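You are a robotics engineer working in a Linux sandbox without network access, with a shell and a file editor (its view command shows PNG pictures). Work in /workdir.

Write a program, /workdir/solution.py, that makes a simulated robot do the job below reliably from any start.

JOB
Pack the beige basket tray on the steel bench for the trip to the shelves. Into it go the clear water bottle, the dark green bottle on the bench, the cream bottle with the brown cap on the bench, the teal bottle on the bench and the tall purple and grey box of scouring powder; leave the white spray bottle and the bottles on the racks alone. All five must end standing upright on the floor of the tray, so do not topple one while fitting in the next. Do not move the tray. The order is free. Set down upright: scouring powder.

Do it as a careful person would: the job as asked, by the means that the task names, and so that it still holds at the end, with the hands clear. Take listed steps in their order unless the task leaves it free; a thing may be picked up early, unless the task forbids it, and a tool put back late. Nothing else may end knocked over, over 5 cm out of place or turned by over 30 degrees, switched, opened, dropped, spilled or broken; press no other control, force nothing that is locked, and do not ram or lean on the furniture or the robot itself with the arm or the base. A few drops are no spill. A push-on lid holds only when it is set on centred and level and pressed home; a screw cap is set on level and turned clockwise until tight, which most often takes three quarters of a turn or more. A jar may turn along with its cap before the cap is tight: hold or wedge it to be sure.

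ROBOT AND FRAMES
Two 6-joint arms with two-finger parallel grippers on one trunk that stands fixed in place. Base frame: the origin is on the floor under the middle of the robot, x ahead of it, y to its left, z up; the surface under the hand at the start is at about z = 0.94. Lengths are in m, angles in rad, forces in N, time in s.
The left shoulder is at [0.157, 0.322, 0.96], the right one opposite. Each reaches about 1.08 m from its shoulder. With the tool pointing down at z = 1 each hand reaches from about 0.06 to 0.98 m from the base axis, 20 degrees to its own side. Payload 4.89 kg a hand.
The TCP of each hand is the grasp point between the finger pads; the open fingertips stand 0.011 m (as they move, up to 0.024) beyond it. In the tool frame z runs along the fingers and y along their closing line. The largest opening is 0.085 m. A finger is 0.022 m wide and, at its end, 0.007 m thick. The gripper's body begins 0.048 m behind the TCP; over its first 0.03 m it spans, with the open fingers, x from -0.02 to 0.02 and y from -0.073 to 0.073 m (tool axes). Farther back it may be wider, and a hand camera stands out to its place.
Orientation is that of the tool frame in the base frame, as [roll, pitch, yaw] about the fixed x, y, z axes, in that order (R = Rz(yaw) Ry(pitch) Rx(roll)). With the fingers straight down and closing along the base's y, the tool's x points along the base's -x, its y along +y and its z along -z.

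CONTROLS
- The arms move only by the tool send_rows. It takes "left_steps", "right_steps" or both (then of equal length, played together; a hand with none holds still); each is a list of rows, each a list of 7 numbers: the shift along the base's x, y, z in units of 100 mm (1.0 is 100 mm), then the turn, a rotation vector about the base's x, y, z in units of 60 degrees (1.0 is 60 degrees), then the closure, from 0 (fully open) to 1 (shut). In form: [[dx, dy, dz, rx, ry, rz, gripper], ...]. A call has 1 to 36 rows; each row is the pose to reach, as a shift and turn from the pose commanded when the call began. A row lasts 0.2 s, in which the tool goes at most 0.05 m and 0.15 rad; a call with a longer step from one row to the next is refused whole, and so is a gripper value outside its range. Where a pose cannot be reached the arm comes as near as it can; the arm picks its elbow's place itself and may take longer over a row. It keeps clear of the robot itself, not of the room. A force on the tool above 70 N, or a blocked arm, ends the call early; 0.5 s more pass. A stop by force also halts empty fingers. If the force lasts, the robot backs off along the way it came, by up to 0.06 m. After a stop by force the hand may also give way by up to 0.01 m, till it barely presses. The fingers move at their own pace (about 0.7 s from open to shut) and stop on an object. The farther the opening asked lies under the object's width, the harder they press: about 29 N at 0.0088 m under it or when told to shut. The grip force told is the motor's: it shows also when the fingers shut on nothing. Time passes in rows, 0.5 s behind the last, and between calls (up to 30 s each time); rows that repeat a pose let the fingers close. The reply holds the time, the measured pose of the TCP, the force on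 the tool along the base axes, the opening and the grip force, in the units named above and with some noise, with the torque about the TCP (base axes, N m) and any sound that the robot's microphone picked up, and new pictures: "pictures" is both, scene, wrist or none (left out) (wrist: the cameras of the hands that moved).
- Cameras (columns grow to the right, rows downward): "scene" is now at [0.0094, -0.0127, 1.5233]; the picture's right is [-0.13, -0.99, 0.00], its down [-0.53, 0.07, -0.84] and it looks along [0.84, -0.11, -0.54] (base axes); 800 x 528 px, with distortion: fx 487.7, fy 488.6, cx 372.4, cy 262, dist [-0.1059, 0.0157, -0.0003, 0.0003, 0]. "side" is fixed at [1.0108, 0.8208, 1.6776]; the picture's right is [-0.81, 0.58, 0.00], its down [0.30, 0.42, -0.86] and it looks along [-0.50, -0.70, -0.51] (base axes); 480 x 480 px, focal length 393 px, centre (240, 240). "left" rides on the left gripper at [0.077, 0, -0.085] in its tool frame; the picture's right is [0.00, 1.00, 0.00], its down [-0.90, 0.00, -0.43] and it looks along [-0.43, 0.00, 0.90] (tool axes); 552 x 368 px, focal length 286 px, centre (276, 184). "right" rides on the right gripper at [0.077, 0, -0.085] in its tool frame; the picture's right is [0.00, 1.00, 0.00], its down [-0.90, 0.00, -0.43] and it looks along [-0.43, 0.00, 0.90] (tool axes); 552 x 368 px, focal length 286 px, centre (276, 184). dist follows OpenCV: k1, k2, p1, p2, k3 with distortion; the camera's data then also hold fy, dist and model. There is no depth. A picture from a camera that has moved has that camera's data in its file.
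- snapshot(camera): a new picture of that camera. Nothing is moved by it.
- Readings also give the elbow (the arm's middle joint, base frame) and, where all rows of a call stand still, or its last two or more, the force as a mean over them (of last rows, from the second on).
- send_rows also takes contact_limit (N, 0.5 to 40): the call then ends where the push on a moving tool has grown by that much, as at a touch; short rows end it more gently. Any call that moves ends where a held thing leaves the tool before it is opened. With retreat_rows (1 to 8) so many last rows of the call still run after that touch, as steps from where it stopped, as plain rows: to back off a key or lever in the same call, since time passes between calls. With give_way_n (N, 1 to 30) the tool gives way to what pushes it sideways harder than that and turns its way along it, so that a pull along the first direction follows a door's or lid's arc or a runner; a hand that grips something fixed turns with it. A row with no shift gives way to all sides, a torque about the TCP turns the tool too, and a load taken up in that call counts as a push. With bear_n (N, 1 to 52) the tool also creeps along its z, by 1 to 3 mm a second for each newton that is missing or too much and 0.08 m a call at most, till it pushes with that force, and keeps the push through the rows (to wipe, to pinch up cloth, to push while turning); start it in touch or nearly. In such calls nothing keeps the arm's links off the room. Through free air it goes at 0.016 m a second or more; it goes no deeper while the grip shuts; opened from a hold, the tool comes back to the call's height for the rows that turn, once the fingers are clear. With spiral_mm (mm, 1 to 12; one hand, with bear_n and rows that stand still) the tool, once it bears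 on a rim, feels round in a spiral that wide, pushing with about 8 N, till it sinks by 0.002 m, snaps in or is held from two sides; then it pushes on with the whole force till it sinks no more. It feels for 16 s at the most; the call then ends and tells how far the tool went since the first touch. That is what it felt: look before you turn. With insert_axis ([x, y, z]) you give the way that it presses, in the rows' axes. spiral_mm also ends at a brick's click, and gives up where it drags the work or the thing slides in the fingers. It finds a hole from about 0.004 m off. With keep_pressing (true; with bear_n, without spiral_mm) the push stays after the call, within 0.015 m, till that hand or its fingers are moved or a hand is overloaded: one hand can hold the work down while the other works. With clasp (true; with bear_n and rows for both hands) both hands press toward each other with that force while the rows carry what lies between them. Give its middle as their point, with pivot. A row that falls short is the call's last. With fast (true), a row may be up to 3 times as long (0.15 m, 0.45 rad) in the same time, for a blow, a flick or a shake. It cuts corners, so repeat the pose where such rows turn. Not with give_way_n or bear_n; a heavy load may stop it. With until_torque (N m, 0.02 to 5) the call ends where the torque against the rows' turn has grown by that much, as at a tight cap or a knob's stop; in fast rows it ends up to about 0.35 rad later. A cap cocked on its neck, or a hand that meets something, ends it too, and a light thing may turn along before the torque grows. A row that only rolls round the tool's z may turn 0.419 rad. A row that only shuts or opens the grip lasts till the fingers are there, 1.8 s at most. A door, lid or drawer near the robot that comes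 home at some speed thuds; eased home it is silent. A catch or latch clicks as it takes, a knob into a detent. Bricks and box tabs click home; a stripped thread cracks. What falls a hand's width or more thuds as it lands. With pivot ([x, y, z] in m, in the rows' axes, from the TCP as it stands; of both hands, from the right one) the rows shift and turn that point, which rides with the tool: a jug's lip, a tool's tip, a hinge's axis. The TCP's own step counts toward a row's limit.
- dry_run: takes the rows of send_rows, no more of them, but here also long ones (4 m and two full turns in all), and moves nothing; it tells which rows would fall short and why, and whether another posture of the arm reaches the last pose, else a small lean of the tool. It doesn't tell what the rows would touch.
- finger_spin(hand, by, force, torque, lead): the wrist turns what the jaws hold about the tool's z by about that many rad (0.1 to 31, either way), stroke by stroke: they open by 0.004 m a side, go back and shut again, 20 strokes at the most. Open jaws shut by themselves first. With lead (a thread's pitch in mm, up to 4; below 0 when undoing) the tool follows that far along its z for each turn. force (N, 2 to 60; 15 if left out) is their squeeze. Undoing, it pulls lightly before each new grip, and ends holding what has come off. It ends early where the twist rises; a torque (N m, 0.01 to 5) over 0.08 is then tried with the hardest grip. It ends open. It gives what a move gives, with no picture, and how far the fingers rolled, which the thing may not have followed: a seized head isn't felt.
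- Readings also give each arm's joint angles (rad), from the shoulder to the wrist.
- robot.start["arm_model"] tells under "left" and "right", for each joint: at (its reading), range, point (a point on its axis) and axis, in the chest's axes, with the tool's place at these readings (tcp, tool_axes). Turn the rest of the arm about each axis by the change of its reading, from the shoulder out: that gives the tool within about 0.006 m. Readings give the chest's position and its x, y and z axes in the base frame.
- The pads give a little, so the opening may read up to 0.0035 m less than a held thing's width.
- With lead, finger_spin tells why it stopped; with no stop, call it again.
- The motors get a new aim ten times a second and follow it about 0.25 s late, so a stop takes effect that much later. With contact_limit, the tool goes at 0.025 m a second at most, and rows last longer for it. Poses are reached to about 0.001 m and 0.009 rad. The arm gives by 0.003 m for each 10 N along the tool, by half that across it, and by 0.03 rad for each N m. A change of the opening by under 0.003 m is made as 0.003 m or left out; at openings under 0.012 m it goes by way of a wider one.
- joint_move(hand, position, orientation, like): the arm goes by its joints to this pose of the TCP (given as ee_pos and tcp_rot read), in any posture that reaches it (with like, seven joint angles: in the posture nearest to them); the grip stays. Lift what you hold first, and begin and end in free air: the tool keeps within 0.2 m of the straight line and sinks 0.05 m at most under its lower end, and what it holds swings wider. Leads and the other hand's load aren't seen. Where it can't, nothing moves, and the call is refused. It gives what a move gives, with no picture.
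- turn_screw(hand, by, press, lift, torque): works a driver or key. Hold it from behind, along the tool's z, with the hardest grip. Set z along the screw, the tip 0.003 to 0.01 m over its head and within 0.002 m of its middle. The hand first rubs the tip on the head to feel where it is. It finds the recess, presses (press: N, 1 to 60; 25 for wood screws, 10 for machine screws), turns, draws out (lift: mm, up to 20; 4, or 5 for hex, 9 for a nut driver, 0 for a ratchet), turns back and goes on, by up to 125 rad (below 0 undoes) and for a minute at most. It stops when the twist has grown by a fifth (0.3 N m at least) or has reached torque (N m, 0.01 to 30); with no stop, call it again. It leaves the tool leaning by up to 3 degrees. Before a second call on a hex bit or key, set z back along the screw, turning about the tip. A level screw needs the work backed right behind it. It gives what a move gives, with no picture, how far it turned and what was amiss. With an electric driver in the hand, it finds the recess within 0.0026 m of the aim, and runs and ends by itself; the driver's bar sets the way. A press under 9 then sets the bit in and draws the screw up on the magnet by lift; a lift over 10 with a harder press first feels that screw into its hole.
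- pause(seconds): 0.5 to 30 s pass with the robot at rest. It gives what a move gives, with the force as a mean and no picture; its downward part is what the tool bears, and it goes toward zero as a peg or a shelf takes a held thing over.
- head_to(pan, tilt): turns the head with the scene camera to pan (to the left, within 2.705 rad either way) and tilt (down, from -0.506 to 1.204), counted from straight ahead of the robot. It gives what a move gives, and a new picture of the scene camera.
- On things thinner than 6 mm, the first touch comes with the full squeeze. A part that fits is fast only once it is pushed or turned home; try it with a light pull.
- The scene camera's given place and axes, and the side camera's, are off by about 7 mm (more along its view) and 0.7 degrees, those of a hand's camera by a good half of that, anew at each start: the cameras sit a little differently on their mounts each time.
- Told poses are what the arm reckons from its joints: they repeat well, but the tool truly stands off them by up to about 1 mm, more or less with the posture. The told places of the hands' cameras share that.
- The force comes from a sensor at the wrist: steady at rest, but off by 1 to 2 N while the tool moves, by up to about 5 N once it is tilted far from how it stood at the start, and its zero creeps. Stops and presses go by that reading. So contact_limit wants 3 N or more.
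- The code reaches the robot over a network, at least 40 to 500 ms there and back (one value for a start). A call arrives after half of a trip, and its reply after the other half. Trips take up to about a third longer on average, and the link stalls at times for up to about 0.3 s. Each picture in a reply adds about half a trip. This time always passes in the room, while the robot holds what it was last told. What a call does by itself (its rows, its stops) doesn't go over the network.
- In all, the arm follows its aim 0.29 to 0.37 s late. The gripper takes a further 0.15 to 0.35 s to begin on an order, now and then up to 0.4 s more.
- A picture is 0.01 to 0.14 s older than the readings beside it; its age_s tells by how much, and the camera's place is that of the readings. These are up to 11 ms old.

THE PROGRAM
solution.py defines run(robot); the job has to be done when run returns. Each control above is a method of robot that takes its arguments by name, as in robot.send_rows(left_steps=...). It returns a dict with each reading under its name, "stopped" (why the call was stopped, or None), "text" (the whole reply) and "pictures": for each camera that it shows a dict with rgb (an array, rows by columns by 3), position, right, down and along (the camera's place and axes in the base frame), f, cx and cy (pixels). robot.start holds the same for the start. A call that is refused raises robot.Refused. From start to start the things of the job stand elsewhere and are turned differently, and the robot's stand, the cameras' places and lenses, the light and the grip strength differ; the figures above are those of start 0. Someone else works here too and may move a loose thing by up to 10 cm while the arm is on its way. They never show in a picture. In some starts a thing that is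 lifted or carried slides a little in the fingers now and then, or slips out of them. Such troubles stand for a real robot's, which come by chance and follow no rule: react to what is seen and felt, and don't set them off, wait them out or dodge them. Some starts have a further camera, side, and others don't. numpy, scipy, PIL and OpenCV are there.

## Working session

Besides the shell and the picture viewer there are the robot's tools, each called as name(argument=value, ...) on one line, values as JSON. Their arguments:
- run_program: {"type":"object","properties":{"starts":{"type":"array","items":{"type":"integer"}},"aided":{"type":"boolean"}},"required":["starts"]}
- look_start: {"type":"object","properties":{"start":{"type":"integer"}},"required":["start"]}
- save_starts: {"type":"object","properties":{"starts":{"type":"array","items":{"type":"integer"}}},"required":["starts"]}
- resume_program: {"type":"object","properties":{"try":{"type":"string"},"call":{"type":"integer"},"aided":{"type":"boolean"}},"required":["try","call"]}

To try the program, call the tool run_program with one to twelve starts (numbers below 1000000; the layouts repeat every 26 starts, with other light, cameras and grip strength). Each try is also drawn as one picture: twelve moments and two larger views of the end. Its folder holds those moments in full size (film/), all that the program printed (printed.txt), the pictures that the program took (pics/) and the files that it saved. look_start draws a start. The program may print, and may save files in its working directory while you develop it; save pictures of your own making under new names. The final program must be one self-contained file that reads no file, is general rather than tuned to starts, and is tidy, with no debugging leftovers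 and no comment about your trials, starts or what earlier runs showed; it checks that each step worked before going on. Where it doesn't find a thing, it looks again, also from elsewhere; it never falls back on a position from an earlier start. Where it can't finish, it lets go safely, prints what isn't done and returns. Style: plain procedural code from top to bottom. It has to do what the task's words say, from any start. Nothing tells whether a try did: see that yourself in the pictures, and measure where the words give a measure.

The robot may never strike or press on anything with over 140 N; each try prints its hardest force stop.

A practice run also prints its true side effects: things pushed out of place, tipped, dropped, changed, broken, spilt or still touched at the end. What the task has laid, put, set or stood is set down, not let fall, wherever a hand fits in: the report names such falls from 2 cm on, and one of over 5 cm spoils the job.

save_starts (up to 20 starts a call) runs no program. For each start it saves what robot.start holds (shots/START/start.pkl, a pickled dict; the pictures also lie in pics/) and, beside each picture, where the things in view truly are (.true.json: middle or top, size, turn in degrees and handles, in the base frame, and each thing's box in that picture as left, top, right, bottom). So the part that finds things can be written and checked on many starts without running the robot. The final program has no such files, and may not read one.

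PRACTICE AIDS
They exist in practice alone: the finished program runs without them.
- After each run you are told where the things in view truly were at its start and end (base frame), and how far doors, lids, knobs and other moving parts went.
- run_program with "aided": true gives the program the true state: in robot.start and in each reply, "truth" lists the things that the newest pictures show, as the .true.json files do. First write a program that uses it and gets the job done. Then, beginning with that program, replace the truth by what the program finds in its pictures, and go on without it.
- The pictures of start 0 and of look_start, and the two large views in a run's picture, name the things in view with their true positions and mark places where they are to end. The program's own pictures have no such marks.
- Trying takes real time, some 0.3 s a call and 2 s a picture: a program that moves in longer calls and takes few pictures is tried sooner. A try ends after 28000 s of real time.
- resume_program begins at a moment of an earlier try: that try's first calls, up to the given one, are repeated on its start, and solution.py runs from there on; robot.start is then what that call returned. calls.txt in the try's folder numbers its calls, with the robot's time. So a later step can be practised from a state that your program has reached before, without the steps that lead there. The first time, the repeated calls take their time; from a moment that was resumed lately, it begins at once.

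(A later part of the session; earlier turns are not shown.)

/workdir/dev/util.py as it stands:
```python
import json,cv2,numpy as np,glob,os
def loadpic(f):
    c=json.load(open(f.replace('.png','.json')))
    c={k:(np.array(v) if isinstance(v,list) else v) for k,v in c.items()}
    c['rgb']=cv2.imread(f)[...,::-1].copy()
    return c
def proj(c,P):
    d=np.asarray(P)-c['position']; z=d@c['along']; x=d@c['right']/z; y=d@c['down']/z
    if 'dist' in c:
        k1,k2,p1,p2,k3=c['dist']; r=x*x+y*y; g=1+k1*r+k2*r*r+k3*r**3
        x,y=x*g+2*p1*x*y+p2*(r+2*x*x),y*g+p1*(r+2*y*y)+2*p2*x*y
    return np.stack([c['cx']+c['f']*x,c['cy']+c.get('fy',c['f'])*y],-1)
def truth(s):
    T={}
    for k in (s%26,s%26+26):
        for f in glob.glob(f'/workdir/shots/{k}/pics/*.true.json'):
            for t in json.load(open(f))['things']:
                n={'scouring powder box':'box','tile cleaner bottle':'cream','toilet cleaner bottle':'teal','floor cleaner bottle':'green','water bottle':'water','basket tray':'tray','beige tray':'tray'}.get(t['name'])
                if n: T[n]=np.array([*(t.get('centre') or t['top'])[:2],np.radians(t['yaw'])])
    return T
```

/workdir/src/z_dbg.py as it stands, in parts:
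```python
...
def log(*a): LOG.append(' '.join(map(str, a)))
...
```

```bash
cd /workdir && for s in 7 9 2; do echo == $s; grep "left the tool" -B2 -A5 runs/009_start$s/log.txt | cut -c1-200; done; cat > dev/stats.py <<'EOF'
import sys,re,numpy as np,glob
# summary of qualities over logs
Q={};G={};S=[]
for d in sys.argv[1:]:
    cur=None
    for l in open(d+'/log.txt'):
        if l.startswith('MOVE'): cur=l.split()[1]
        if l.startswith('  look'):
            for n,q,s in re.findall(r'(\w+) q(-?[\d.]+)/([\d.]+)',l):
                if float(s)>=0.3: Q.setdefault(n,[]).append((float(q),d))
        if l.startswith('  at grip'):
            v=l.split('[')[1].strip(' ]\n').split(); G.setdefault(cur,[]).append(float(v[1]))
for n,v in Q.items():
    v.sort(); print(n,len(v),'low',[(q,d.split('_start')[1]) for q,d in v[:6]],'med',v[len(v)//2][0])
for n,v in G.items(): print('grip',n,sorted(v)[:8])
EOF
python3 dev/stats.py runs/009_*
```

```text
== 7
  at grip [171.62   0.82   1.  ]
    t=202.7 right n=0 [ 0.594 -0.288  1.166]  w=0.0323 F=[-1.0, 0.6, 1.5] 
    t=204.7 right n=13 [ 0.594 -0.288  1.216] [  0   0 -59  -6  -3] w=0.0 F=[-0.3, 0.5, 0.0] STOP stopped in row 7 (right hand): the held thing left the tool; the commanded 
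  handled green False [ 0.595 -0.287 -0.001  0.     0.951  0.003]
    t=207.8 right n=11 [ 0.4  -0.5   1.42] [ 0  0  0  5 -2] w=0.0851 F=[-0.6, 1.2, 0.3] 
  look ['scene', 'left', 'right'] tray q0.76/0.62 cream q0.64/0.64 box q0.80/1.00 teal q0.66/1.00 green q0.65/1.00 water q0.68/1.00
   err tray 2,-1,-1 | cream 2,1,4 | box -1,1,-1 | teal -1,1,1 | green 3,-3,-0 | water 1,-1,0
MOVE green right c1.9 [ 0.594 -0.288  1.168  0.744  0.2  ] [ 0.473 -0.15  -0.952  0.     0.951  0.003]
== 9
    t=97.0 left n=0 [0.725 0.283 1.116]  w=0.0748 F=[2.3, 0.1, -0.5] 
    t=100.5 left n=14 [0.726 0.283 1.226] [ 0  0  0 -6 -3] w=0.0748 F=[-0.6, 0.3, -8.6] 
    t=102.8 left n=21 [0.693 0.185 1.227] [ 88 259   0  44   0] w=0.0 F=[0.1, 0.2, -0.3] STOP stopped in row 7 (left hand): the held thing left the tool; the commanded p
  handled box False [0.693 0.184 0.383 0.    0.044 0.003]
    t=106.3 left n=14 [0.399 0.501 1.42 ] [-1  1  0 -2  4] w=0.0853 F=[-1.0, 0.8, -0.4] 
  look ['scene', 'left', 'right'] tray q0.64/0.88 cream q0.67/1.00 box q-0.03/1.00 teal q0.77/1.00 green q0.53/1.00 water q0.68/1.00
   refit box [  8.  39. -10.   0.   0.   0.] q0.75
   err tray 2,-1,-1 | cream -3,2,2 | box -4,-1,-1 | teal -0,2,-0 | green 1,1,0 | water -0,-2,0
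== 2
  at grip [193.84   0.85   1.  ]
    t=201.8 right n=0 [ 0.589 -0.279  1.166]  w=0.032 F=[1.0, -1.1, 4.8] 
    t=203.8 right n=13 [ 0.588 -0.279  1.225] [ -1   0 -50   0   4] w=0.0 F=[0.3, -1.2, 1.7] STOP stopped in row 8 (right hand): the held thing left the tool; the commanded 
  handled green False [ 0.591 -0.279  1.808  0.     0.06   0.003]
    t=207.0 right n=11 [ 0.4  -0.5   1.42] [ 0  0  0 -1  2] w=0.0848 F=[1.5, -1.3, 1.6] 
  look ['scene', 'left', 'right'] tray q0.76/0.66 cream q0.61/1.00 box q0.77/1.00 teal q0.64/1.00 green q0.61/1.00 water q0.73/1.00
   err tray -1,0,-0 | cream 3,-1,0 | box -1,1,-0 | teal -0,1,0 | green 1,-1,4 | water -3,1,0
MOVE green right c1.4 [ 0.588 -0.279  1.168  0.26   0.3  ] [ 0.505 -0.066  1.757  0.     0.06   0.003]
tray 102 low [(0.55, '9'), (0.6, '1'), (0.61, '7'), (0.61, '7'), (0.62, '9'), (0.62, '9')] med 0.78
cream 95 low [(0.53, '2'), (0.53, '2'), (0.55, '59'), (0.56, '1'), (0.56, '1'), (0.56, '59')] med 0.66
box 93 low [(-0.03, '9'), (0.68, '59'), (0.69, '9'), (0.7, '9'), (0.71, '1'), (0.71, '9')] med 0.8
teal 87 low [(0.45, '59'), (0.51, '1'), (0.53, '1'), (0.53, '1'), (0.54, '59'), (0.55, '7')] med 0.69
green 94 low [(0.43, '1'), (0.48, '8'), (0.5, '8'), (0.5, '8'), (0.5, '9'), (0.5, '9')] med 0.63
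water 85 low [(0.52, '2'), (0.56, '8'), (0.6, '1'), (0.67, '7'), (0.67, '7'), (0.67, '7')] med 0.74
grip cream [0.76, 0.77, 0.79, 0.86, 0.87, 0.87]
grip box [0.81, 0.9, 0.95, 0.97, 0.97, 0.97, 0.97]
grip teal [0.88, 0.93, 0.95, 0.95, 0.96, 0.97]
grip green [0.78, 0.8, 0.81, 0.82, 0.82, 0.83, 0.85, 0.88]
grip water [0.91, 0.92, 0.92, 0.93, 0.93, 0.94]
```

View /workdir/runs/009_start2/film.png

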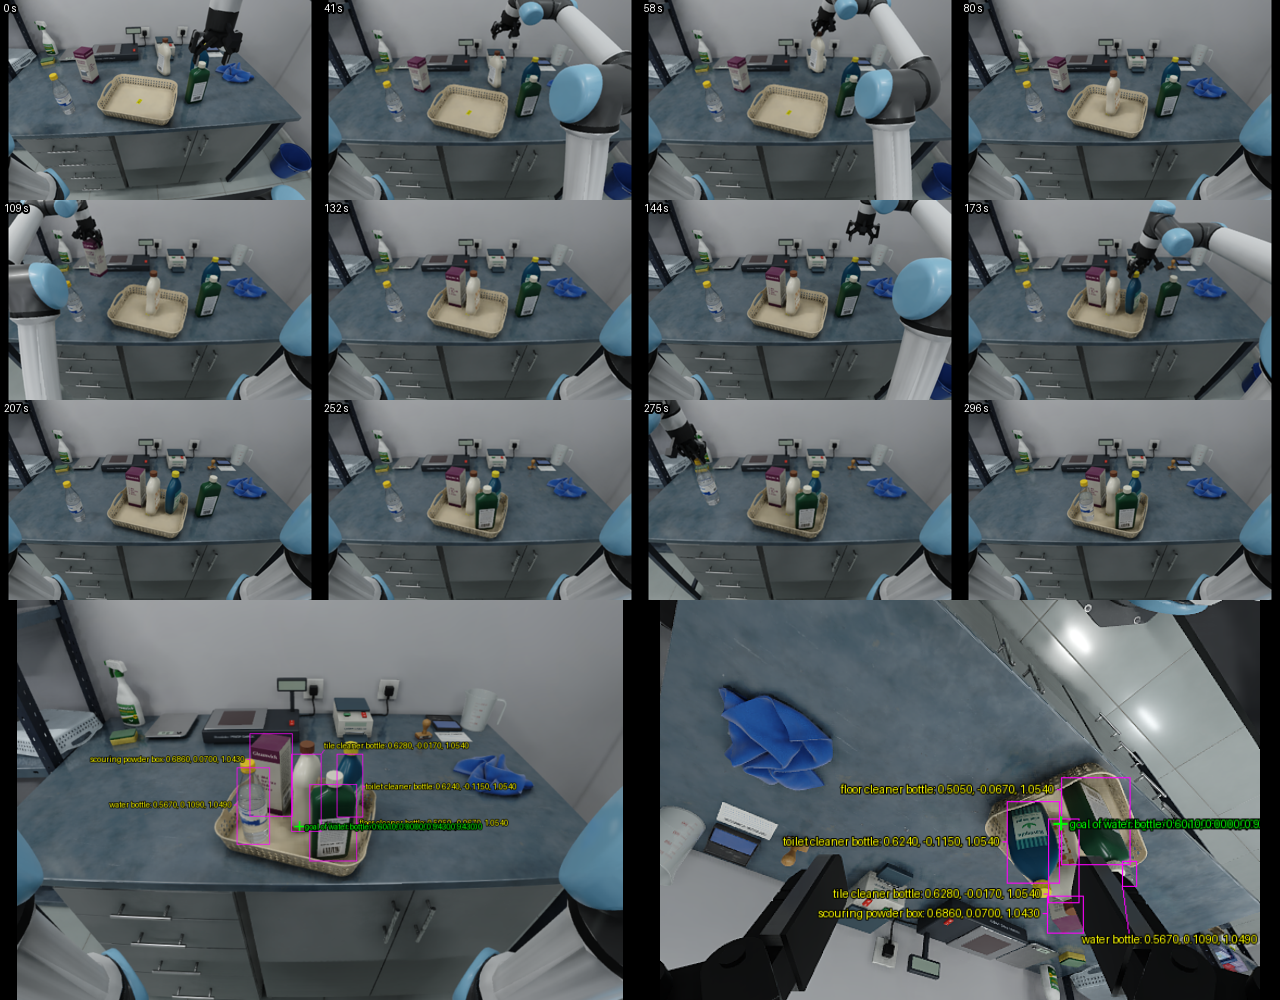

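run_program(starts=[107,108,109,110,114,115,116,117,118,119,120,121], aided=true)

```text
start 107: the program ran to its end; ended at 261 s after 100 calls; force stops 0; side effects: none; picture: runs/010_start107/film.png
truly, at the start (base frame, m): scouring powder box middle [0.573, 0.295, 1.04], turned -69.0 degrees; beige tray top [0.65, -0.05, 0.943], turned -90.0 degrees; tile cleaner bottle middle [0.876, -0.189, 1.051], turned 180.0 degrees; toilet cleaner bottle middle [0.902, -0.422, 1.051], turned -144.0 degrees; floor cleaner bottle middle [0.726, -0.321, 1.051], turned 91.0 degrees; water bottle middle [0.462, 0.218, 1.046], turned 162.0 degrees; lid middle [0.462, 0.218, 1.15], turned 162.0 degrees; bottle cap middle [0.726, -0.321, 1.156], turned 91.0 degrees; basket tray middle [0.65, -0.05, 0.978], turned -90.0 degrees
truly, at the end (base frame, m): scouring powder box middle [0.592, -0.006, 1.043], turned -93.0 degrees; beige tray top [0.65, -0.05, 0.943], turned -90.0 degrees; tile cleaner bottle middle [0.706, -0.052, 1.054], turned 141.0 degrees; toilet cleaner bottle middle [0.712, -0.153, 1.054], turned 160.0 degrees; floor cleaner bottle middle [0.582, -0.142, 1.054], turned 111.0 degrees; water bottle middle [0.723, 0.049, 1.049], turned 162.0 degrees
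truly, parts that move: print key slides from 0 (shut) to 3 (open) mm: -0 at the start, -0 to -0 on the way, -0 at the end; printer switch turns from 8 (shut) to -8 (open) degrees: 8 at the start, 8 to 8 on the way, 8 at the end; price checker switch turns from 8 (shut) to -8 (open) degrees: 8 at the start, 8 to 8 on the way, 8 at the end; printer lid turns from 0 (shut) to 100 (open) degrees: -0 at the start, -0 to -0 on the way, -0 at the end; top drawer unit drawer slides from 0 (shut) to 465 (open) mm: 0 at the start, 0 to 0 on the way, 0 at the end
All five things stand upright in the tray.
cpu 61s moves 5 slips 0 locates 0

start 108: the program ran to its end; ended at 240 s after 96 calls; force stops 0; side effects: none; picture: runs/010_start108/film.png
truly, at the start (base frame, m): scouring powder box middle [0.805, 0.245, 1.04], turned 119.0 degrees; beige tray top [0.65, -0.05, 0.943], turned -90.0 degrees; tile cleaner bottle middle [0.94, -0.22, 1.051], turned 133.0 degrees; toilet cleaner bottle middle [0.759, -0.509, 1.051], turned -12.0 degrees; floor cleaner bottle middle [0.63, -0.529, 1.051], turned 52.0 degrees; water bottle middle [0.69, 0.193, 1.046], turned -83.0 degrees; bottle cap middle [0.63, -0.529, 1.156], turned 52.0 degrees; bottle cap middle [0.759, -0.509, 1.156], turned -12.0 degrees; basket tray middle [0.65, -0.05, 0.978], turned -90.0 degrees
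truly, at the end (base frame, m): scouring powder box middle [0.713, 0.044, 1.043], turned 0.0 degrees; beige tray top [0.65, -0.05, 0.943], turned -90.0 degrees; tile cleaner bottle middle [0.701, -0.064, 1.054], turned 162.0 degrees; toilet cleaner bottle middle [0.702, -0.155, 1.054], turned -2.0 degrees; floor cleaner bottle middle [0.579, -0.134, 1.054], turned 79.0 degrees; water bottle middle [0.581, 0.05, 1.049], turned -86.0 degrees
truly, parts that move: print key slides from 0 (shut) to 3 (open) mm: -0 at the start, -0 to -0 on the way, -0 at the end; printer switch turns from 8 (shut) to -8 (open) degrees: 8 at the start, 8 to 8 on the way, 8 at the end; price checker switch turns from 8 (shut) to -8 (open) degrees: 8 at the start, 8 to 8 on the way, 8 at the end; printer lid turns from 0 (shut) to 100 (open) degrees: -0 at the start, -0 to -0 on the way, -0 at the end; kitchen scale tare button slides from 0 (shut) to 2 (open) mm: -0 at the start, -0 to -0 on the way, -0 at the end; top drawer unit drawer slides from 0 (shut) to 465 (open) mm: 0 at the start, 0 to 0 on the way, 0 at the end
All five things stand upright in the tray.
cpu 62s moves 5 slips 0 locates 0

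start 109: the program ran to its end; ended at 265 s after 96 calls; force stops 0; side effects: none; picture: runs/010_start109/film.png
truly, at the start (base frame, m): scouring powder box middle [0.902, 0.24, 1.04], turned -165.0 degrees; beige tray top [0.578, 0.073, 0.943], turned -78.0 degrees; tile cleaner bottle middle [0.929, -0.06, 1.051], turned -134.0 degrees; toilet cleaner bottle middle [0.918, -0.381, 1.051], turned 51.0 degrees; floor cleaner bottle middle [0.595, -0.448, 1.051], turned -27.0 degrees; water bottle middle [0.607, 0.398, 1.046], turned -117.0 degrees; lid middle [0.607, 0.398, 1.15], turned -117.0 degrees; basket tray middle [0.578, 0.073, 0.978], turned -78.0 degrees; bottle cap middle [0.595, -0.448, 1.156], turned -27.0 degrees
truly, at the end (base frame, m): scouring powder box middle [0.623, 0.171, 1.043], turned 100.0 degrees; beige tray top [0.578, 0.073, 0.943], turned -78.0 degrees; tile cleaner bottle middle [0.629, 0.071, 1.054], turned 172.0 degrees; toilet cleaner bottle middle [0.652, -0.023, 1.054], turned 11.0 degrees; floor cleaner bottle middle [0.526, -0.018, 1.054], turned -67.0 degrees; water bottle middle [0.492, 0.157, 1.049], turned -121.0 degrees; lid middle [0.492, 0.157, 1.153], turned -121.0 degrees
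truly, parts that move: print key slides from 0 (shut) to 3 (open) mm: -0 at the start, -0 to -0 on the way, -0 at the end; printer switch turns from 8 (shut) to -8 (open) degrees: 8 at the start, 8 to 8 on the way, 8 at the end; price checker switch turns from 8 (shut) to -8 (open) degrees: 8 at the start, 8 to 8 on the way, 8 at the end; printer lid turns from 0 (shut) to 100 (open) degrees: -0 at the start, -0 to -0 on the way, -0 at the end; kitchen scale tare button slides from 0 (shut) to 2 (open) mm: -0 at the start, -0 to -0 on the way, -0 at the end; top drawer unit drawer slides from 0 (shut) to 465 (open) mm: 0 at the start, 0 to 0 on the way, 0 at the end
All five things stand upright in the tray.
cpu 54s moves 5 slips 0 locates 0

start 110: the program ran to its end; ended at 232 s after 96 calls; force stops 0; side effects: none; picture: runs/010_start110/film.png
truly, at the start (base frame, m): scouring powder box middle [0.574, 0.355, 1.04], turned -46.0 degrees; beige tray top [0.748, -0.007, 0.943], turned -88.0 degrees; tile cleaner bottle middle [0.986, 0.116, 1.051], turned 164.0 degrees; toilet cleaner bottle middle [0.886, -0.277, 1.051], turned -12.0 degrees; floor cleaner bottle middle [0.555, -0.475, 1.051], turned -116.0 degrees; water bottle middle [0.529, 0.11, 1.046], turned 128.0 degrees; lid middle [0.529, 0.11, 1.15], turned 128.0 degrees; bottle cap middle [0.555, -0.475, 1.156], turned -116.0 degrees; basket tray middle [0.748, -0.007, 0.978], turned -88.0 degrees
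truly, at the end (base frame, m): scouring powder box middle [0.732, 0.084, 1.043], turned -15.0 degrees; beige tray top [0.748, -0.007, 0.943], turned -88.0 degrees; tile cleaner bottle middle [0.822, 0.025, 1.054], turned 86.0 degrees; toilet cleaner bottle middle [0.812, -0.1, 1.054], turned -39.0 degrees; floor cleaner bottle middle [0.693, -0.115, 1.054], turned -175.0 degrees; water bottle middle [0.683, -0.019, 1.049], turned 147.0 degrees
truly, parts that move: price checker switch turns from 8 (shut) to -8 (open) degrees: 8 at the start, 8 to 8 on the way, 8 at the end; kitchen scale tare button slides from 0 (shut) to 2 (open) mm: -0 at the start, -0 to -0 on the way, -0 at the end; print key slides from 0 (shut) to 3 (open) mm: -0 at the start, -0 to -0 on the way, -0 at the end; top drawer unit drawer slides from 0 (shut) to 465 (open) mm: 0 at the start, 0 to 0 on the way, 0 at the end; printer switch turns from 8 (shut) to -8 (open) degrees: 8 at the start, 8 to 8 on the way, 8 at the end; printer lid turns from 0 (shut) to 100 (open) degrees: -0 at the start, -0 to -0 on the way, -0 at the end
All five things stand upright in the tray.
cpu 50s moves 5 slips 0 locates 0

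start 114: the program ran to its end; ended at 253 s after 103 calls; force stops 0; side effects: none; picture: runs/010_start114/film.png
truly, at the start (base frame, m): scouring powder box middle [0.915, 0.209, 1.04], turned -68.0 degrees; beige tray top [0.595, -0.043, 0.943], turned 39.0 degrees; tile cleaner bottle middle [0.936, 0.031, 1.051], turned 140.0 degrees; toilet cleaner bottle middle [0.898, -0.203, 1.051], turned 94.0 degrees; floor cleaner bottle middle [0.572, -0.324, 1.051], turned 167.0 degrees; water bottle middle [0.501, 0.251, 1.046], turned -138.0 degrees; lid middle [0.501, 0.251, 1.15], turned -138.0 degrees; bottle cap middle [0.572, -0.324, 1.156], turned 167.0 degrees; basket tray middle [0.595, -0.043, 0.978], turned 39.0 degrees
truly, at the end (base frame, m): scouring powder box middle [0.63, 0.058, 1.043], turned -145.0 degrees; beige tray top [0.595, -0.043, 0.943], turned 39.0 degrees; tile cleaner bottle middle [0.704, -0.031, 1.054], turned 164.0 degrees; toilet cleaner bottle middle [0.618, -0.097, 1.054], turned 147.0 degrees; floor cleaner bottle middle [0.547, -0.155, 1.054], turned 130.0 degrees; water bottle middle [0.49, -0.046, 1.049], turned -141.0 degrees
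truly, parts that move: price checker switch turns from 8 (shut) to -8 (open) degrees: 8 at the start, 8 to 8 on the way, 8 at the end; print key slides from 0 (shut) to 3 (open) mm: -0 at the start, -0 to -0 on the way, -0 at the end; printer switch turns from 8 (shut) to -8 (open) degrees: 8 at the start, 8 to 8 on the way, 8 at the end; kitchen scale tare button slides from 0 (shut) to 2 (open) mm: -0 at the start, -0 to -0 on the way, -0 at the end; printer lid turns from 0 (shut) to 100 (open) degrees: -0 at the start, -0 to -0 on the way, -0 at the end
All five things stand upright in the tray.
cpu 56s moves 6 slips 0 locates 0

start 115: the program ran to its end; ended at 256 s after 99 calls; force stops 0; side effects: none; picture: runs/010_start115/film.png
truly, at the start (base frame, m): scouring powder box middle [0.574, 0.395, 1.04], turned -30.0 degrees; beige tray top [0.65, -0.05, 0.943], turned -90.0 degrees; tile cleaner bottle middle [0.956, 0.058, 1.051], turned -106.0 degrees; toilet cleaner bottle middle [0.842, -0.426, 1.051], turned -79.0 degrees; floor cleaner bottle middle [0.488, -0.306, 1.051], turned 139.0 degrees; water bottle middle [0.553, 0.21, 1.046], turned 43.0 degrees; bottle cap middle [0.488, -0.306, 1.156], turned 139.0 degrees; lid middle [0.553, 0.21, 1.15], turned 43.0 degrees; basket tray middle [0.65, -0.05, 0.978], turned -90.0 degrees
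truly, at the end (base frame, m): scouring powder box middle [0.591, 0.007, 1.043], turned -10.0 degrees; beige tray top [0.65, -0.05, 0.943], turned -90.0 degrees; tile cleaner bottle middle [0.7, -0.058, 1.054], turned -164.0 degrees; toilet cleaner bottle middle [0.7, -0.155, 1.054], turned -1.0 degrees; floor cleaner bottle middle [0.581, -0.131, 1.054], turned 102.0 degrees; water bottle middle [0.719, 0.047, 1.049], turned 40.0 degrees
truly, parts that move: price checker switch turns from 8 (shut) to -8 (open) degrees: 8 at the start, 8 to 8 on the way, 8 at the end; print key slides from 0 (shut) to 3 (open) mm: -0 at the start, -0 to -0 on the way, -0 at the end; printer switch turns from 8 (shut) to -8 (open) degrees: 8 at the start, 8 to 8 on the way, 8 at the end; top drawer unit drawer slides from 0 (shut) to 465 (open) mm: 0 at the start, 0 to 0 on the way, 0 at the end
All five things stand upright in the tray.
cpu 56s moves 5 slips 0 locates 0

start 116: the program ran to its end; ended at 309 s after 128 calls; force stops 0; side effects: none; picture: runs/010_start116/film.png
truly, at the start (base frame, m): scouring powder box middle [0.905, 0.403, 1.04], turned 7.0 degrees; beige tray top [0.619, -0.144, 0.943], turned 135.0 degrees; tile cleaner bottle middle [0.935, 0.117, 1.051], turned 123.0 degrees; toilet cleaner bottle middle [0.749, -0.5, 1.051], turned 20.0 degrees; floor cleaner bottle middle [0.467, -0.475, 1.051], turned 22.0 degrees; water bottle middle [0.586, 0.398, 1.046], turned 116.0 degrees; bottle cap middle [0.467, -0.475, 1.156], turned 22.0 degrees; basket tray middle [0.619, -0.144, 0.978], turned 135.0 degrees; lid middle [0.586, 0.398, 1.15], turned 116.0 degrees; bottle cap middle [0.749, -0.5, 1.156], turned 20.0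 degrees
truly, at the end (base frame, m): scouring powder box middle [0.632, -0.062, 1.043], turned -46.0 degrees; beige tray top [0.619, -0.144, 0.943], turned 135.0 degrees; tile cleaner bottle middle [0.726, -0.148, 1.054], turned 152.0 degrees; toilet cleaner bottle middle [0.663, -0.252, 1.054], turned 46.0 degrees; floor cleaner bottle middle [0.581, -0.191, 1.054], turned 56.0 degrees; water bottle middle [0.507, -0.119, 1.049], turned 94.0 degrees; bottle cap middle [0.581, -0.191, 1.159], turned 56.0 degrees; bottle cap middle [0.663, -0.252, 1.159], turned 46.0 degrees
truly, parts that move: price checker switch turns from 8 (shut) to -8 (open) degrees: 8 at the start, 8 to 8 on the way, 8 at the end; print key slides from 0 (shut) to 3 (open) mm: -0 at the start, -0 to -0 on the way, -0 at the end; printer switch turns from 8 (shut) to -8 (open) degrees: 8 at the start, 8 to 8 on the way, 8 at the end; top drawer unit drawer slides from 0 (shut) to 465 (open) mm: 0 at the start, 0 to 0 on the way, 0 at the end
All five things stand upright in the tray.
cpu 78s moves 7 slips 0 locates 0

start 117: the program ran to its end; ended at 248 s after 96 calls; force stops 0; side effects: none; picture: runs/010_start117/film.png
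truly, at the start (base frame, m): scouring powder box middle [0.694, 0.266, 1.04], turned -13.0 degrees; beige tray top [0.506, -0.008, 0.943], turned -175.0 degrees; tile cleaner bottle middle [0.884, 0.106, 1.051], turned -129.0 degrees; toilet cleaner bottle middle [0.861, -0.31, 1.051], turned -12.0 degrees; floor cleaner bottle middle [0.479, -0.273, 1.051], turned -68.0 degrees; water bottle middle [0.501, 0.248, 1.046], turned -91.0 degrees; bottle cap middle [0.479, -0.273, 1.156], turned -68.0 degrees; lid middle [0.501, 0.248, 1.15], turned -91.0 degrees; basket tray middle [0.506, -0.008, 0.978], turned -175.0 degrees; bottle cap middle [0.861, -0.31, 1.156], turned -12.0 degrees
truly, at the end (base frame, m): scouring powder box middle [0.523, 0.047, 1.043], turned -18.0 degrees; beige tray top [0.506, -0.008, 0.943], turned -175.0 degrees; tile cleaner bottle middle [0.612, -0.019, 1.054], turned -86.0 degrees; toilet cleaner bottle middle [0.514, -0.073, 1.054], turned -27.0 degrees; floor cleaner bottle middle [0.406, -0.077, 1.054], turned -85.0 degrees; water bottle middle [0.402, 0.05, 1.049], turned -91.0 degrees
truly, parts that move: price checker switch turns from 8 (shut) to -8 (open) degrees: 8 at the start, 8 to 8 on the way, 8 at the end; print key slides from 0 (shut) to 3 (open) mm: -0 at the start, -0 to -0 on the way, -0 at the end; printer switch turns from 8 (shut) to -8 (open) degrees: 8 at the start, 8 to 8 on the way, 8 at the end; top drawer unit drawer slides from 0 (shut) to 465 (open) mm: 0 at the start, 0 to 0 on the way, 0 at the end; printer lid turns from 0 (shut) to 100 (open) degrees: -0 at the start, -0 to -0 on the way, -0 at the end
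All five things stand upright in the tray.
cpu 57s moves 5 slips 0 locates 0

start 118: the program ran to its end; ended at 269 s after 96 calls; force stops 0; side effects: none; picture: runs/010_start118/film.png
truly, at the start (base frame, m): scouring powder box middle [0.756, 0.476, 1.04], turned -166.0 degrees; beige tray top [0.607, -0.007, 0.943], turned 62.0 degrees; tile cleaner bottle middle [0.928, 0.12, 1.051], turned 11.0 degrees; toilet cleaner bottle middle [0.772, -0.474, 1.051], turned -3.0 degrees; floor cleaner bottle middle [0.632, -0.428, 1.051], turned 80.0 degrees; water bottle middle [0.595, 0.299, 1.046], turned 2.0 degrees; lid middle [0.595, 0.299, 1.15], turned 2.0 degrees; bottle cap middle [0.632, -0.428, 1.156], turned 80.0 degrees; basket tray middle [0.607, -0.007, 0.978], turned 62.0 degrees
truly, at the end (base frame, m): scouring powder box middle [0.656, 0.075, 1.043], turned 153.0 degrees; beige tray top [0.607, -0.007, 0.943], turned 62.0 degrees; tile cleaner bottle middle [0.679, -0.031, 1.054], turned 51.0 degrees; toilet cleaner bottle middle [0.614, -0.12, 1.054], turned -61.0 degrees; floor cleaner bottle middle [0.503, -0.075, 1.054], turned 146.0 degrees; water bottle middle [0.542, 0.023, 1.049], turned -24.0 degrees
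truly, parts that move: price checker switch turns from 8 (shut) to -8 (open) degrees: 8 at the start, 8 to 8 on the way, 8 at the end; print key slides from 0 (shut) to 3 (open) mm: -0 at the start, -0 to -0 on the way, -0 at the end; printer switch turns from 8 (shut) to -8 (open) degrees: 8 at the start, 8 to 8 on the way, 8 at the end; kitchen scale tare button slides from 0 (shut) to 2 (open) mm: -0 at the start, -0 to -0 on the way, -0 at the end; top drawer unit drawer slides from 0 (shut) to 465 (open) mm: 0 at the start, 0 to 0 on the way, 0 at the end
All five things stand upright in the tray.
cpu 63s moves 5 slips 0 locates 0

start 119: the program ran to its end; ended at 251 s after 96 calls; force stops 0; side effects: none; picture: runs/010_start119/film.png
truly, at the start (base frame, m): scouring powder box middle [0.782, 0.41, 1.04], turned 75.0 degrees; beige tray top [0.541, 0.135, 0.943], turned 100.0 degrees; tile cleaner bottle middle [0.848, 0.043, 1.051], turned -37.0 degrees; toilet cleaner bottle middle [0.674, -0.293, 1.051], turned -74.0 degrees; floor cleaner bottle middle [0.425, -0.349, 1.051], turned -30.0 degrees; water bottle middle [0.489, 0.482, 1.046], turned -148.0 degrees; bottle cap middle [0.425, -0.349, 1.156], turned -30.0 degrees; lid middle [0.489, 0.482, 1.15], turned -148.0 degrees; bottle cap middle [0.674, -0.293, 1.156], turned -74.0 degrees; basket tray middle [0.541, 0.135, 0.978], turned 100.0 degrees; bottle cap middle [0.848, 0.043, 1.156], turned -37.0 degrees
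truly, at the end (base frame, m): scouring powder box middle [0.584, 0.236, 1.043], turned 7.0 degrees; beige tray top [0.541, 0.135, 0.943], turned 100.0 degrees; tile cleaner bottle middle [0.59, 0.127, 1.054], turned -7.0 degrees; toilet cleaner bottle middle [0.481, 0.046, 1.054], turned -77.0 degrees; floor cleaner bottle middle [0.609, 0.036, 1.054], turned 7.0 degrees; water bottle middle [0.462, 0.217, 1.049], turned -151.0 degrees; lid middle [0.462, 0.217, 1.153], turned -151.0 degrees
truly, parts that move: price checker switch turns from 8 (shut) to -8 (open) degrees: 8 at the start, 8 to 8 on the way, 8 at the end; print key slides from 0 (shut) to 3 (open) mm: -0 at the start, -0 to -0 on the way, -0 at the end; printer switch turns from 8 (shut) to -8 (open) degrees: 8 at the start, 8 to 8 on the way, 8 at the end; printer lid turns from 0 (shut) to 100 (open) degrees: -0 at the start, -0 to -0 on the way, -0 at the end; kitchen scale tare button slides from 0 (shut) to 2 (open) mm: -0 at the start, -0 to -0 on the way, -0 at the end; top drawer unit drawer slides from 0 (shut) to 465 (open) mm: 0 at the start, 0 to 0 on the way, 0 at the end
All five things stand upright in the tray.
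cpu 53s moves 5 slips 0 locates 0

start 120: the program ran to its end; ended at 251 s after 96 calls; force stops 0; side effects: none; picture: runs/010_start120/film.png
truly, at the start (base frame, m): scouring powder box middle [0.844, 0.432, 1.04], turned -98.0 degrees; beige tray top [0.5, -0.046, 0.943], turned -1.0 degrees; tile cleaner bottle middle [0.796, -0.025, 1.051], turned 7.0 degrees; toilet cleaner bottle middle [0.775, -0.203, 1.051], turned -34.0 degrees; floor cleaner bottle middle [0.607, -0.284, 1.051], turned 150.0 degrees; water bottle middle [0.627, 0.489, 1.046], turned -69.0 degrees; lid middle [0.627, 0.489, 1.15], turned -69.0 degrees; bottle cap middle [0.607, -0.284, 1.156], turned 150.0 degrees; basket tray middle [0.5, -0.046, 0.978], turned -1.0 degrees; bottle cap middle [0.775, -0.203, 1.156], turned -34.0 degrees; bottle cap middle [0.796, -0.025, 1.156], turned 7.0 degrees
truly, at the end (base frame, m): scouring powder box middle [0.406, 0.017, 1.043], turned -92.0 degrees; beige tray top [0.5, -0.046, 0.943], turned -1.0 degrees; tile cleaner bottle middle [0.609, -0.019, 1.054], turned 80.0 degrees; toilet cleaner bottle middle [0.551, -0.115, 1.054], turned -23.0 degrees; floor cleaner bottle middle [0.404, -0.112, 1.054], turned 147.0 degrees; water bottle middle [0.515, 0.022, 1.049], turned -72.0 degrees
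truly, parts that move: price checker switch turns from 8 (shut) to -8 (open) degrees: 8 at the start, 8 to 8 on the way, 8 at the end; print key slides from 0 (shut) to 3 (open) mm: -0 at the start, -0 to -0 on the way, -0 at the end; printer switch turns from 8 (shut) to -8 (open) degrees: 8 at the start, 8 to 8 on the way, 8 at the end; top drawer unit drawer slides from 0 (shut) to 465 (open) mm: 0 at the start, 0 to 0 on the way, 0 at the end; printer lid turns from 0 (shut) to 100 (open) degrees: -0 at the start, -0 to -0 on the way, -0 at the end
All five things stand upright in the tray.
cpu 57s moves 5 slips 0 locates 0

start 121: the program ran to its end; ended at 314 s after 115 calls; force stops 0; side effects: none; picture: runs/010_start121/film.png
truly, at the start (base frame, m): scouring powder box middle [0.952, 0.285, 1.04], turned 107.0 degrees; beige tray top [0.623, -0.053, 0.943], turned 178.0 degrees; tile cleaner bottle middle [0.932, -0.113, 1.051], turned 12.0 degrees; toilet cleaner bottle middle [0.908, -0.344, 1.051], turned 137.0 degrees; floor cleaner bottle middle [0.492, -0.5, 1.051], turned -49.0 degrees; water bottle middle [0.572, 0.487, 1.046], turned 118.0 degrees; lid middle [0.572, 0.487, 1.15], turned 118.0 degrees; bottle cap middle [0.492, -0.5, 1.156], turned -49.0 degrees; basket tray middle [0.623, -0.053, 0.978], turned 178.0 degrees; bottle cap middle [0.908, -0.344, 1.156], turned 137.0 degrees
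truly, at the end (base frame, m): scouring powder box middle [0.635, 0.006, 1.043], turned 80.0 degrees; beige tray top [0.623, -0.053, 0.943], turned 178.0 degrees; tile cleaner bottle middle [0.643, -0.13, 1.054], turned -1.0 degrees; toilet cleaner bottle middle [0.726, -0.037, 1.054], turned 87.0 degrees; floor cleaner bottle middle [0.52, -0.107, 1.054], turned -78.0 degrees; water bottle middle [0.525, 0.02, 1.049], turned 118.0 degrees
truly, parts that move: print key slides from 0 (shut) to 3 (open) mm: -0 at the start, -0 to -0 on the way, -0 at the end; printer switch turns from 8 (shut) to -8 (open) degrees: 8 at the start, 8 to 8 on the way, 8 at the end; price checker switch turns from 8 (shut) to -8 (open) degrees: 8 at the start, 8 to 8 on the way, 8 at the end; printer lid turns from 0 (shut) to 100 (open) degrees: -0 at the start, -0 to -0 on the way, -0 at the end; kitchen scale tare button slides from 0 (shut) to 2 (open) mm: -0 at the start, -0 to -0 on the way, -0 at the end; top drawer unit drawer slides from 0 (shut) to 465 (open) mm: 0 at the start, 0 to 0 on the way, 0 at the end
All five things stand upright in the tray.
cpu 65s moves 6 slips 1 locates 1
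```

```bash
cd /workdir && python3 dev/stats.py runs/010_*; for s in 114 116 121; do echo == $s; grep -E "^MOVE|handled|refit|locate|STOP.*(left the|force|block)|LOST" runs/010_start$s/log.txt | cut -c1-170; done
```

```text
tray 206 low [(0.54, '118'), (0.6, '119'), (0.61, '109'), (0.61, '116'), (0.62, '119'), (0.63, '119')] med 0.8
cream 187 low [(0.44, '116'), (0.47, '116'), (0.48, '117'), (0.49, '114'), (0.49, '117'), (0.53, '114')] med 0.65
box 182 low [(-0.58, '121'), (0.41, '118'), (0.48, '109'), (0.5, '118'), (0.54, '109'), (0.58, '114')] med 0.76
teal 184 low [(0.45, '116'), (0.47, '116'), (0.53, '114'), (0.55, '116'), (0.56, '116'), (0.56, '116')] med 0.69
green 175 low [(0.39, '119'), (0.4, '116'), (0.4, '116'), (0.4, '116'), (0.4, '116'), (0.4, '116')] med 0.68
water 179 low [(0.43, '118'), (0.58, '116'), (0.62, '114'), (0.62, '120'), (0.63, '115'), (0.63, '119')] med 0.76
grip cream [0.71, 0.71, 0.77, 0.78, 0.78, 0.79, 0.79, 0.8]
grip box [0.52, 0.8, 0.82, 0.84, 0.91, 0.95, 0.95, 0.96]
grip teal [0.92, 0.94, 0.94, 0.94, 0.95, 0.95, 0.96, 0.96]
grip green [0.73, 0.75, 0.76, 0.8, 0.82, 0.82, 0.82, 0.85]
grip water [0.91, 0.91, 0.92, 0.92, 0.92, 0.93, 0.93, 0.93]
== 114
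MOVE cream left c3.1 [ 0.931  0.032  1.162 -0.42   0.9  ] [ 0.706 -0.03  -0.275  0.     0.     0.003]
   refit cream [ 3.  0. 18.  0.  0.  0.] q0.83
    t=57.6 left n=26 [ 0.699 -0.03   1.166] [ 0  0 11 -1  4] w=0.032 F=[1.6, 0.0, -2.1] STOP stopped in row 25 (left hand): the force on the tool changed by as much as 
  handled cream True [ 0.707 -0.03  -0.276  0.    -0.001  0.003]
MOVE box left c5.5 [0.915 0.204 1.123 0.398 0.6  ] [ 0.629  0.06  -0.964  0.     0.     0.003]
   refit box [ -6.   1. -26.   0.   0.   0.] q0.88
    t=103.1 left n=26 [0.626 0.063 1.126] [ 0  0 10 -5  2] w=0.0752 F=[1.7, 0.6, -5.5] STOP stopped in row 25 (left hand): the force on the tool changed by as much as 
  handled box True [ 0.629  0.06  -0.969  0.    -0.005  0.003]
MOVE teal right c2.2 [ 0.892 -0.205  1.164 -0.25   0.6  ] [ 0.62  -0.094  2.519  0.     0.     0.003]
   refit teal [  3.   3. -20.   0.   0.   0.] q0.85
    t=148.0 right n=26 [ 0.616 -0.097  1.167] [ 0  0 10  5 -1] w=0.032 F=[0.0, -0.7, -3.2] STOP stopped in row 25 (right hand): the force on the tool changed by as much a
  handled teal True [ 0.62  -0.094  2.523  0.     0.005  0.003]
MOVE green right c1.2 [ 0.568 -0.325  1.165  0.185  0.3  ] [ 0.548 -0.155 -0.876  0.     0.     0.003]
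   refit green [  0.   2. -26.   0.   0.   0.] q0.64
    t=189.1 right n=26 [ 0.546 -0.154  1.169] [ 0  0 11  4 -5] w=0.0315 F=[0.6, -0.8, -5.3] STOP stopped in row 25 (right hand): the force on the tool changed by as much 
  handled green True [ 0.548 -0.155 -0.872  0.     0.004  0.003]
MOVE water left c0.8 [ 0.5    0.251  1.156 -0.366  0.3  ] [ 0.491 -0.046 -0.573  0.     0.     0.003]
   refit cream [ -4.  -2. 392.   0.   0.   0.] q0.67
   refit water [0. 0. 0. 0. 0. 0.] q0.79
MOVE water right c1.2 [0.499 0.249 1.156 0.488 0.4  ] [ 0.491 -0.046 -0.573  0.     0.     0.003]
   refit water [-0.  1.  0.  0.  0.  0.] q0.76
    t=243.2 right n=26 [ 0.487 -0.047  1.159] [ 0  0 10 -1  0] w=0.0313 F=[0.3, -0.3, -2.5] STOP stopped in row 25 (right hand): the force on the tool changed by as much 
  handled water True [ 0.491 -0.045 -0.574  0.    -0.001  0.003]
== 116
MOVE cream left c2.8 [ 0.933  0.124  1.163 -0.327  0.8  ] [ 0.73  -0.148  2.572  0.     0.     0.003]
   refit cream [-3. -5. -3.  0.  0.  0.] q0.77
    t=56.3 left n=26 [ 0.724 -0.148  1.166] [ 1  0 11  2  0] w=0.032 F=[0.2, -2.4, -5.9] STOP stopped in row 25 (left hand): the force on the tool changed by as much as 
  handled cream True [ 7.300e-01 -1.480e-01  2.574e+00  0.000e+00  2.000e-03  3.000e-03]
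MOVE box left c3.6 [0.905 0.406 1.119 0.107 0.4  ] [ 0.63  -0.062  0.846  0.     0.     0.003]
   refit box [-1. -3. 25.  0.  0.  0.] q0.88
   refit cream [  4.   6. 892.   0.   0.   0.] q0.70
    t=111.2 left n=26 [ 0.629 -0.062  1.122] [ 1  0 10  2  5] w=0.0752 F=[-0.3, -0.6, -6.7] STOP stopped in row 25 (left hand): the force on the tool changed by as much a
  handled box True [ 0.631 -0.063  0.777  0.    -0.07   0.003]
MOVE cream right c0.8 [ 0.732 -0.143  1.168  0.391  0.3  ] [ 7.28e-01 -1.48e-01  2.57e+00  0.00e+00  2.00e-03  3.00e-03]
   refit cream [  -4.   -6. -757.    0.    0.    0.] q0.72
   refit cream [   0.    0. -197.    0.    0.    0.] q0.72
    t=154.8 right n=26 [ 0.725 -0.149  1.168] [ 0  0 10  2 -3] w=0.032 F=[0.3, -0.9, -5.0] STOP stopped in row 25 (right hand): the force on the tool changed by as much a
  handled cream True [ 0.727 -0.148  2.572  0.     0.004  0.003]
MOVE teal right c1.0 [ 0.751 -0.498  1.165 -0.113  0.3  ] [ 0.665 -0.249  0.829  0.     0.     0.003]
   refit cream [  4.   4. 753.   0.   0.   0.] q0.61
   refit teal [-3. -2. -6.  0.  0.  0.] q0.80
MOVE teal right c2.1 [ 0.749 -0.499  1.165 -0.616  0.3  ] [ 0.663 -0.251  0.815  0.     0.     0.003]
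   refit teal [ -1.  -0. -13.   0.   0.   0.] q0.79
    t=214.3 right n=26 [ 0.661 -0.252  1.168] [ 0 -1 10  0 -2] w=0.032 F=[0.0, -0.6, -5.5] STOP stopped in row 25 (right hand): the force on the tool changed by as much a
  handled teal True [ 0.663 -0.252  0.815  0.     0.     0.003]
MOVE green right c1.4 [ 0.471 -0.472  1.165 -0.127  0.3  ] [ 0.588 -0.187  0.981  0.     0.     0.003]
   refit green [-2. -2.  7.  0.  0.  0.] q0.58
    t=257.1 right n=26 [ 0.586 -0.188  1.169] [ 0  0 11 -3  2] w=0.0316 F=[0.5, -0.8, -5.4] STOP stopped in row 25 (right hand): the force on the tool changed by as much 
  handled green True [ 0.588 -0.187  0.978  0.    -0.003  0.003]
MOVE water left c1.7 [ 0.584  0.4    1.156 -0.038  0.3  ] [ 0.506 -0.119  0.351  0.     0.     0.003]
   refit water [-0. -2.  0.  0.  0.  0.] q0.78
    t=299.4 left n=26 [ 0.504 -0.119  1.16 ] [ 0 -1 11  5  4] w=0.0312 F=[-0.5, -0.9, -3.3] STOP stopped in row 25 (left hand): the force on the tool changed by as much a
  handled water True [ 0.507 -0.12   0.356  0.     0.005  0.003]
== 121
MOVE cream right c2.2 [ 0.923 -0.116  1.163  0.339  0.7  ] [ 0.644 -0.13  -0.029  0.     0.     0.003]
   refit cream [ 6.  2. 19.  0.  0.  0.] q0.82
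   refit cream [  0.   0. -21.   0.   0.   0.] q0.82
    t=67.2 right n=26 [ 0.638 -0.13   1.165] [ 1  0 10  1  3] w=0.032 F=[-2.0, 0.9, -2.3] STOP stopped in row 25 (right hand): the force on the tool changed by as much as
  handled cream True [ 0.645 -0.129 -0.028  0.     0.001  0.003]
MOVE box left c4.6 [0.946 0.282 1.123 0.296 0.6  ] [0.635 0.006 1.427 0.    0.    0.003]
   refit box [  2.  -0. -28.   0.   0.   0.] q0.77
    t=108.3 left n=24 [0.764 0.122 1.234] [133 115   1 178   0] w=0.0207 F=[0.2, -3.4, -0.6] STOP stopped in row 14 (left hand): the held thing left the tool; the command
  handled box False [0.952 0.282 1.835 0.    0.408 0.003]
   locate box False [0.8   0.15  0.035 0.    0.    0.   ] 198 q0.77 s1.00
MOVE box left c2.3 [0.799 0.15  1.114 0.035 0.2  ] [ 0.636  0.006 -0.156  0.     0.     0.003]
   refit box [ 2.  0. 41.  0.  0.  0.] q0.80
    t=165.5 left n=26 [0.635 0.005 1.117] [ 0 -1 10  1  1] w=0.0751 F=[0.5, -1.5, -5.4] STOP stopped in row 25 (left hand): the force on the tool changed by as much as 
  handled box True [ 0.635  0.005 -0.156  0.     0.001  0.003]
MOVE teal right c2.4 [ 0.9   -0.348  1.164  0.589  0.6  ] [ 0.729 -0.037  1.523  0.     0.     0.003]
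   refit teal [ 4.  1. 16.  0.  0.  0.] q0.80
    t=212.8 right n=26 [ 0.724 -0.036  1.167] [ 0  0 10  2 -1] w=0.0316 F=[-2.2, -0.1, -2.1] STOP stopped in row 25 (right hand): the force on the tool changed by as much
  handled teal True [ 0.729 -0.038  1.525  0.     0.002  0.003]
MOVE green right c1.5 [ 0.488 -0.499  1.165 -0.183  0.3  ] [ 0.519 -0.106  1.779  0.     0.     0.003]
   refit green [  1.  -0. -23.   0.   0.   0.] q0.69
    t=258.8 right n=26 [ 0.517 -0.106  1.168] [ 0 -1 10 -4  0] w=0.0325 F=[-0.7, 0.4, -4.7] STOP stopped in row 25 (right hand): the force on the tool changed by as much 
  handled green True [ 0.519 -0.107  1.775  0.    -0.004  0.003]
MOVE water left c1.5 [0.569 0.485 1.156 0.128 0.3  ] [0.525 0.02  0.497 0.    0.    0.003]
   refit water [1. 0. 0. 0. 0. 0.] q0.82
    t=303.9 left n=26 [0.523 0.019 1.158] [ 1  0  9 -4  0] w=0.0313 F=[-0.7, -2.0, -2.9] STOP stopped in row 25 (left hand): the force on the tool changed by as much as 
  handled water True [ 0.526  0.02   0.493  0.    -0.004  0.003]
```

```bash
cd /workdir; cat dev/data.py dev/draw.py; ls runs/010_start116/pics | head -8; python3 -c "
import pickle
D=pickle.load(open('runs/010_start116/data.pkl','rb'))
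print(len(D)); print({k:(v if k!='text' else 0) for k,v in D[0].items() if k not in ('truth','known')})"; grep -n "green q0.4" runs/010_start116/log.txt | cut -c1-150 | head -4
```

```text
import pickle,glob,json,os,numpy as np,cv2
from util import loadpic,truth
NAMES={'scouring powder box':'box','tile cleaner bottle':'cream','toilet cleaner bottle':'teal','floor cleaner bottle':'green','water bottle':'water','beige tray':'tray'}
def old_run(d):
    """yields (reply with pictures, {name:(x,y,zfoot,yaw,tilt)})"""
    files={}
    for f in glob.glob(d+'/pics/*.json'):
        if 'true' in f: continue
        c=json.load(open(f));files[(f.split('_')[-1][:-5],round(c['age_s'],3),*np.round(c['position'],4))]=f.replace('.json','.png')
    for r in pickle.load(open(d+'/data.pkl','rb')):
        for cam,p in r['pictures'].items():
            f=files[(cam,round(p['age_s'],3),*np.round(p['position'],4))]
            p['file']=f
        T={n:(*(t.get('centre') or t['top'])[:2],t.get('foot_top_z',[0.94])[0],np.radians(t['yaw']),t.get('tilt',0)) for n,t in r['known'].items()}
        yield r,T
def rgb(p):
    if 'rgb' not in p: p=dict(p,rgb=cv2.imread(p['file'])[...,::-1].copy())
    return p
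def overlay(v,rgb,poses,k=2):
    im=cv2.resize(rgb[...,::-1],None,fx=k,fy=k,interpolation=cv2.INTER_CUBIC)
    for n,p in poses.items():
        P=thing_points(n,p);ok=(P-v.position)@v.axes[2]>0.03
        uv=np.c_[project(v,P)]
        for m in set(FINE[n].material):
            if list(MATERIALS)[m] in('print','card'):continue
            sel=ok&(FINE[n].material==m)
            if sel.sum()>3: cv2.polylines(im,[cv2.convexHull(np.int32(np.round((uv[sel]+.5)*k-.5)))],True,(0,0,255),1)
    return im
000_left.json
000_left.png
000_right.json
000_right.png
000_scene.json
000_scene.png
000_side.json
000_side.png
83
{'stopped': None, 'text': 0, 'taken': '', 'pictures': {'scene': {'position': array([ 6.0000e-03, -1.0000e-04,  1.5127e+00]), 'right': array([-0.0016, -1.    ,  0.    ]), 'down': array([-0.629 ,  0.001 , -0.7774]), 'along': array([ 0.7774, -0.0012, -0.629 ]), 'f': 400.7, 'cx': 372.4, 'cy': 262.0, 'fy': 401.5, 'dist': array([-0.1059,  0.0157, -0.0003,  0.0003,  0.    ]), 'model': 'radial', 'age_s': 0.039}}}
10:  look ['scene', 'left', 'right'] tray q0.61/1.00 cream q0.62/1.00 box q0.75/1.00 teal q0.76/1.00 green q0.40/1.00 water q0.76/1.00
30:  look ['scene', 'left', 'right'] tray q0.64/0.89 cream q0.59/1.00 box q0.75/1.00 teal q0.76/1.00 green q0.40/1.00 water q0.76/1.00
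55:  look ['scene', 'left', 'right'] tray q0.67/0.75 cream q0.59/1.00 box q0.74/1.00 teal q0.76/1.00 green q0.40/1.00 water q0.76/1.00
79:  look ['scene', 'left', 'right'] tray q0.67/0.72 cream q0.59/1.00 box q0.75/1.00 teal q0.77/1.00 green q0.40/1.00 water q0.76/1.00
```

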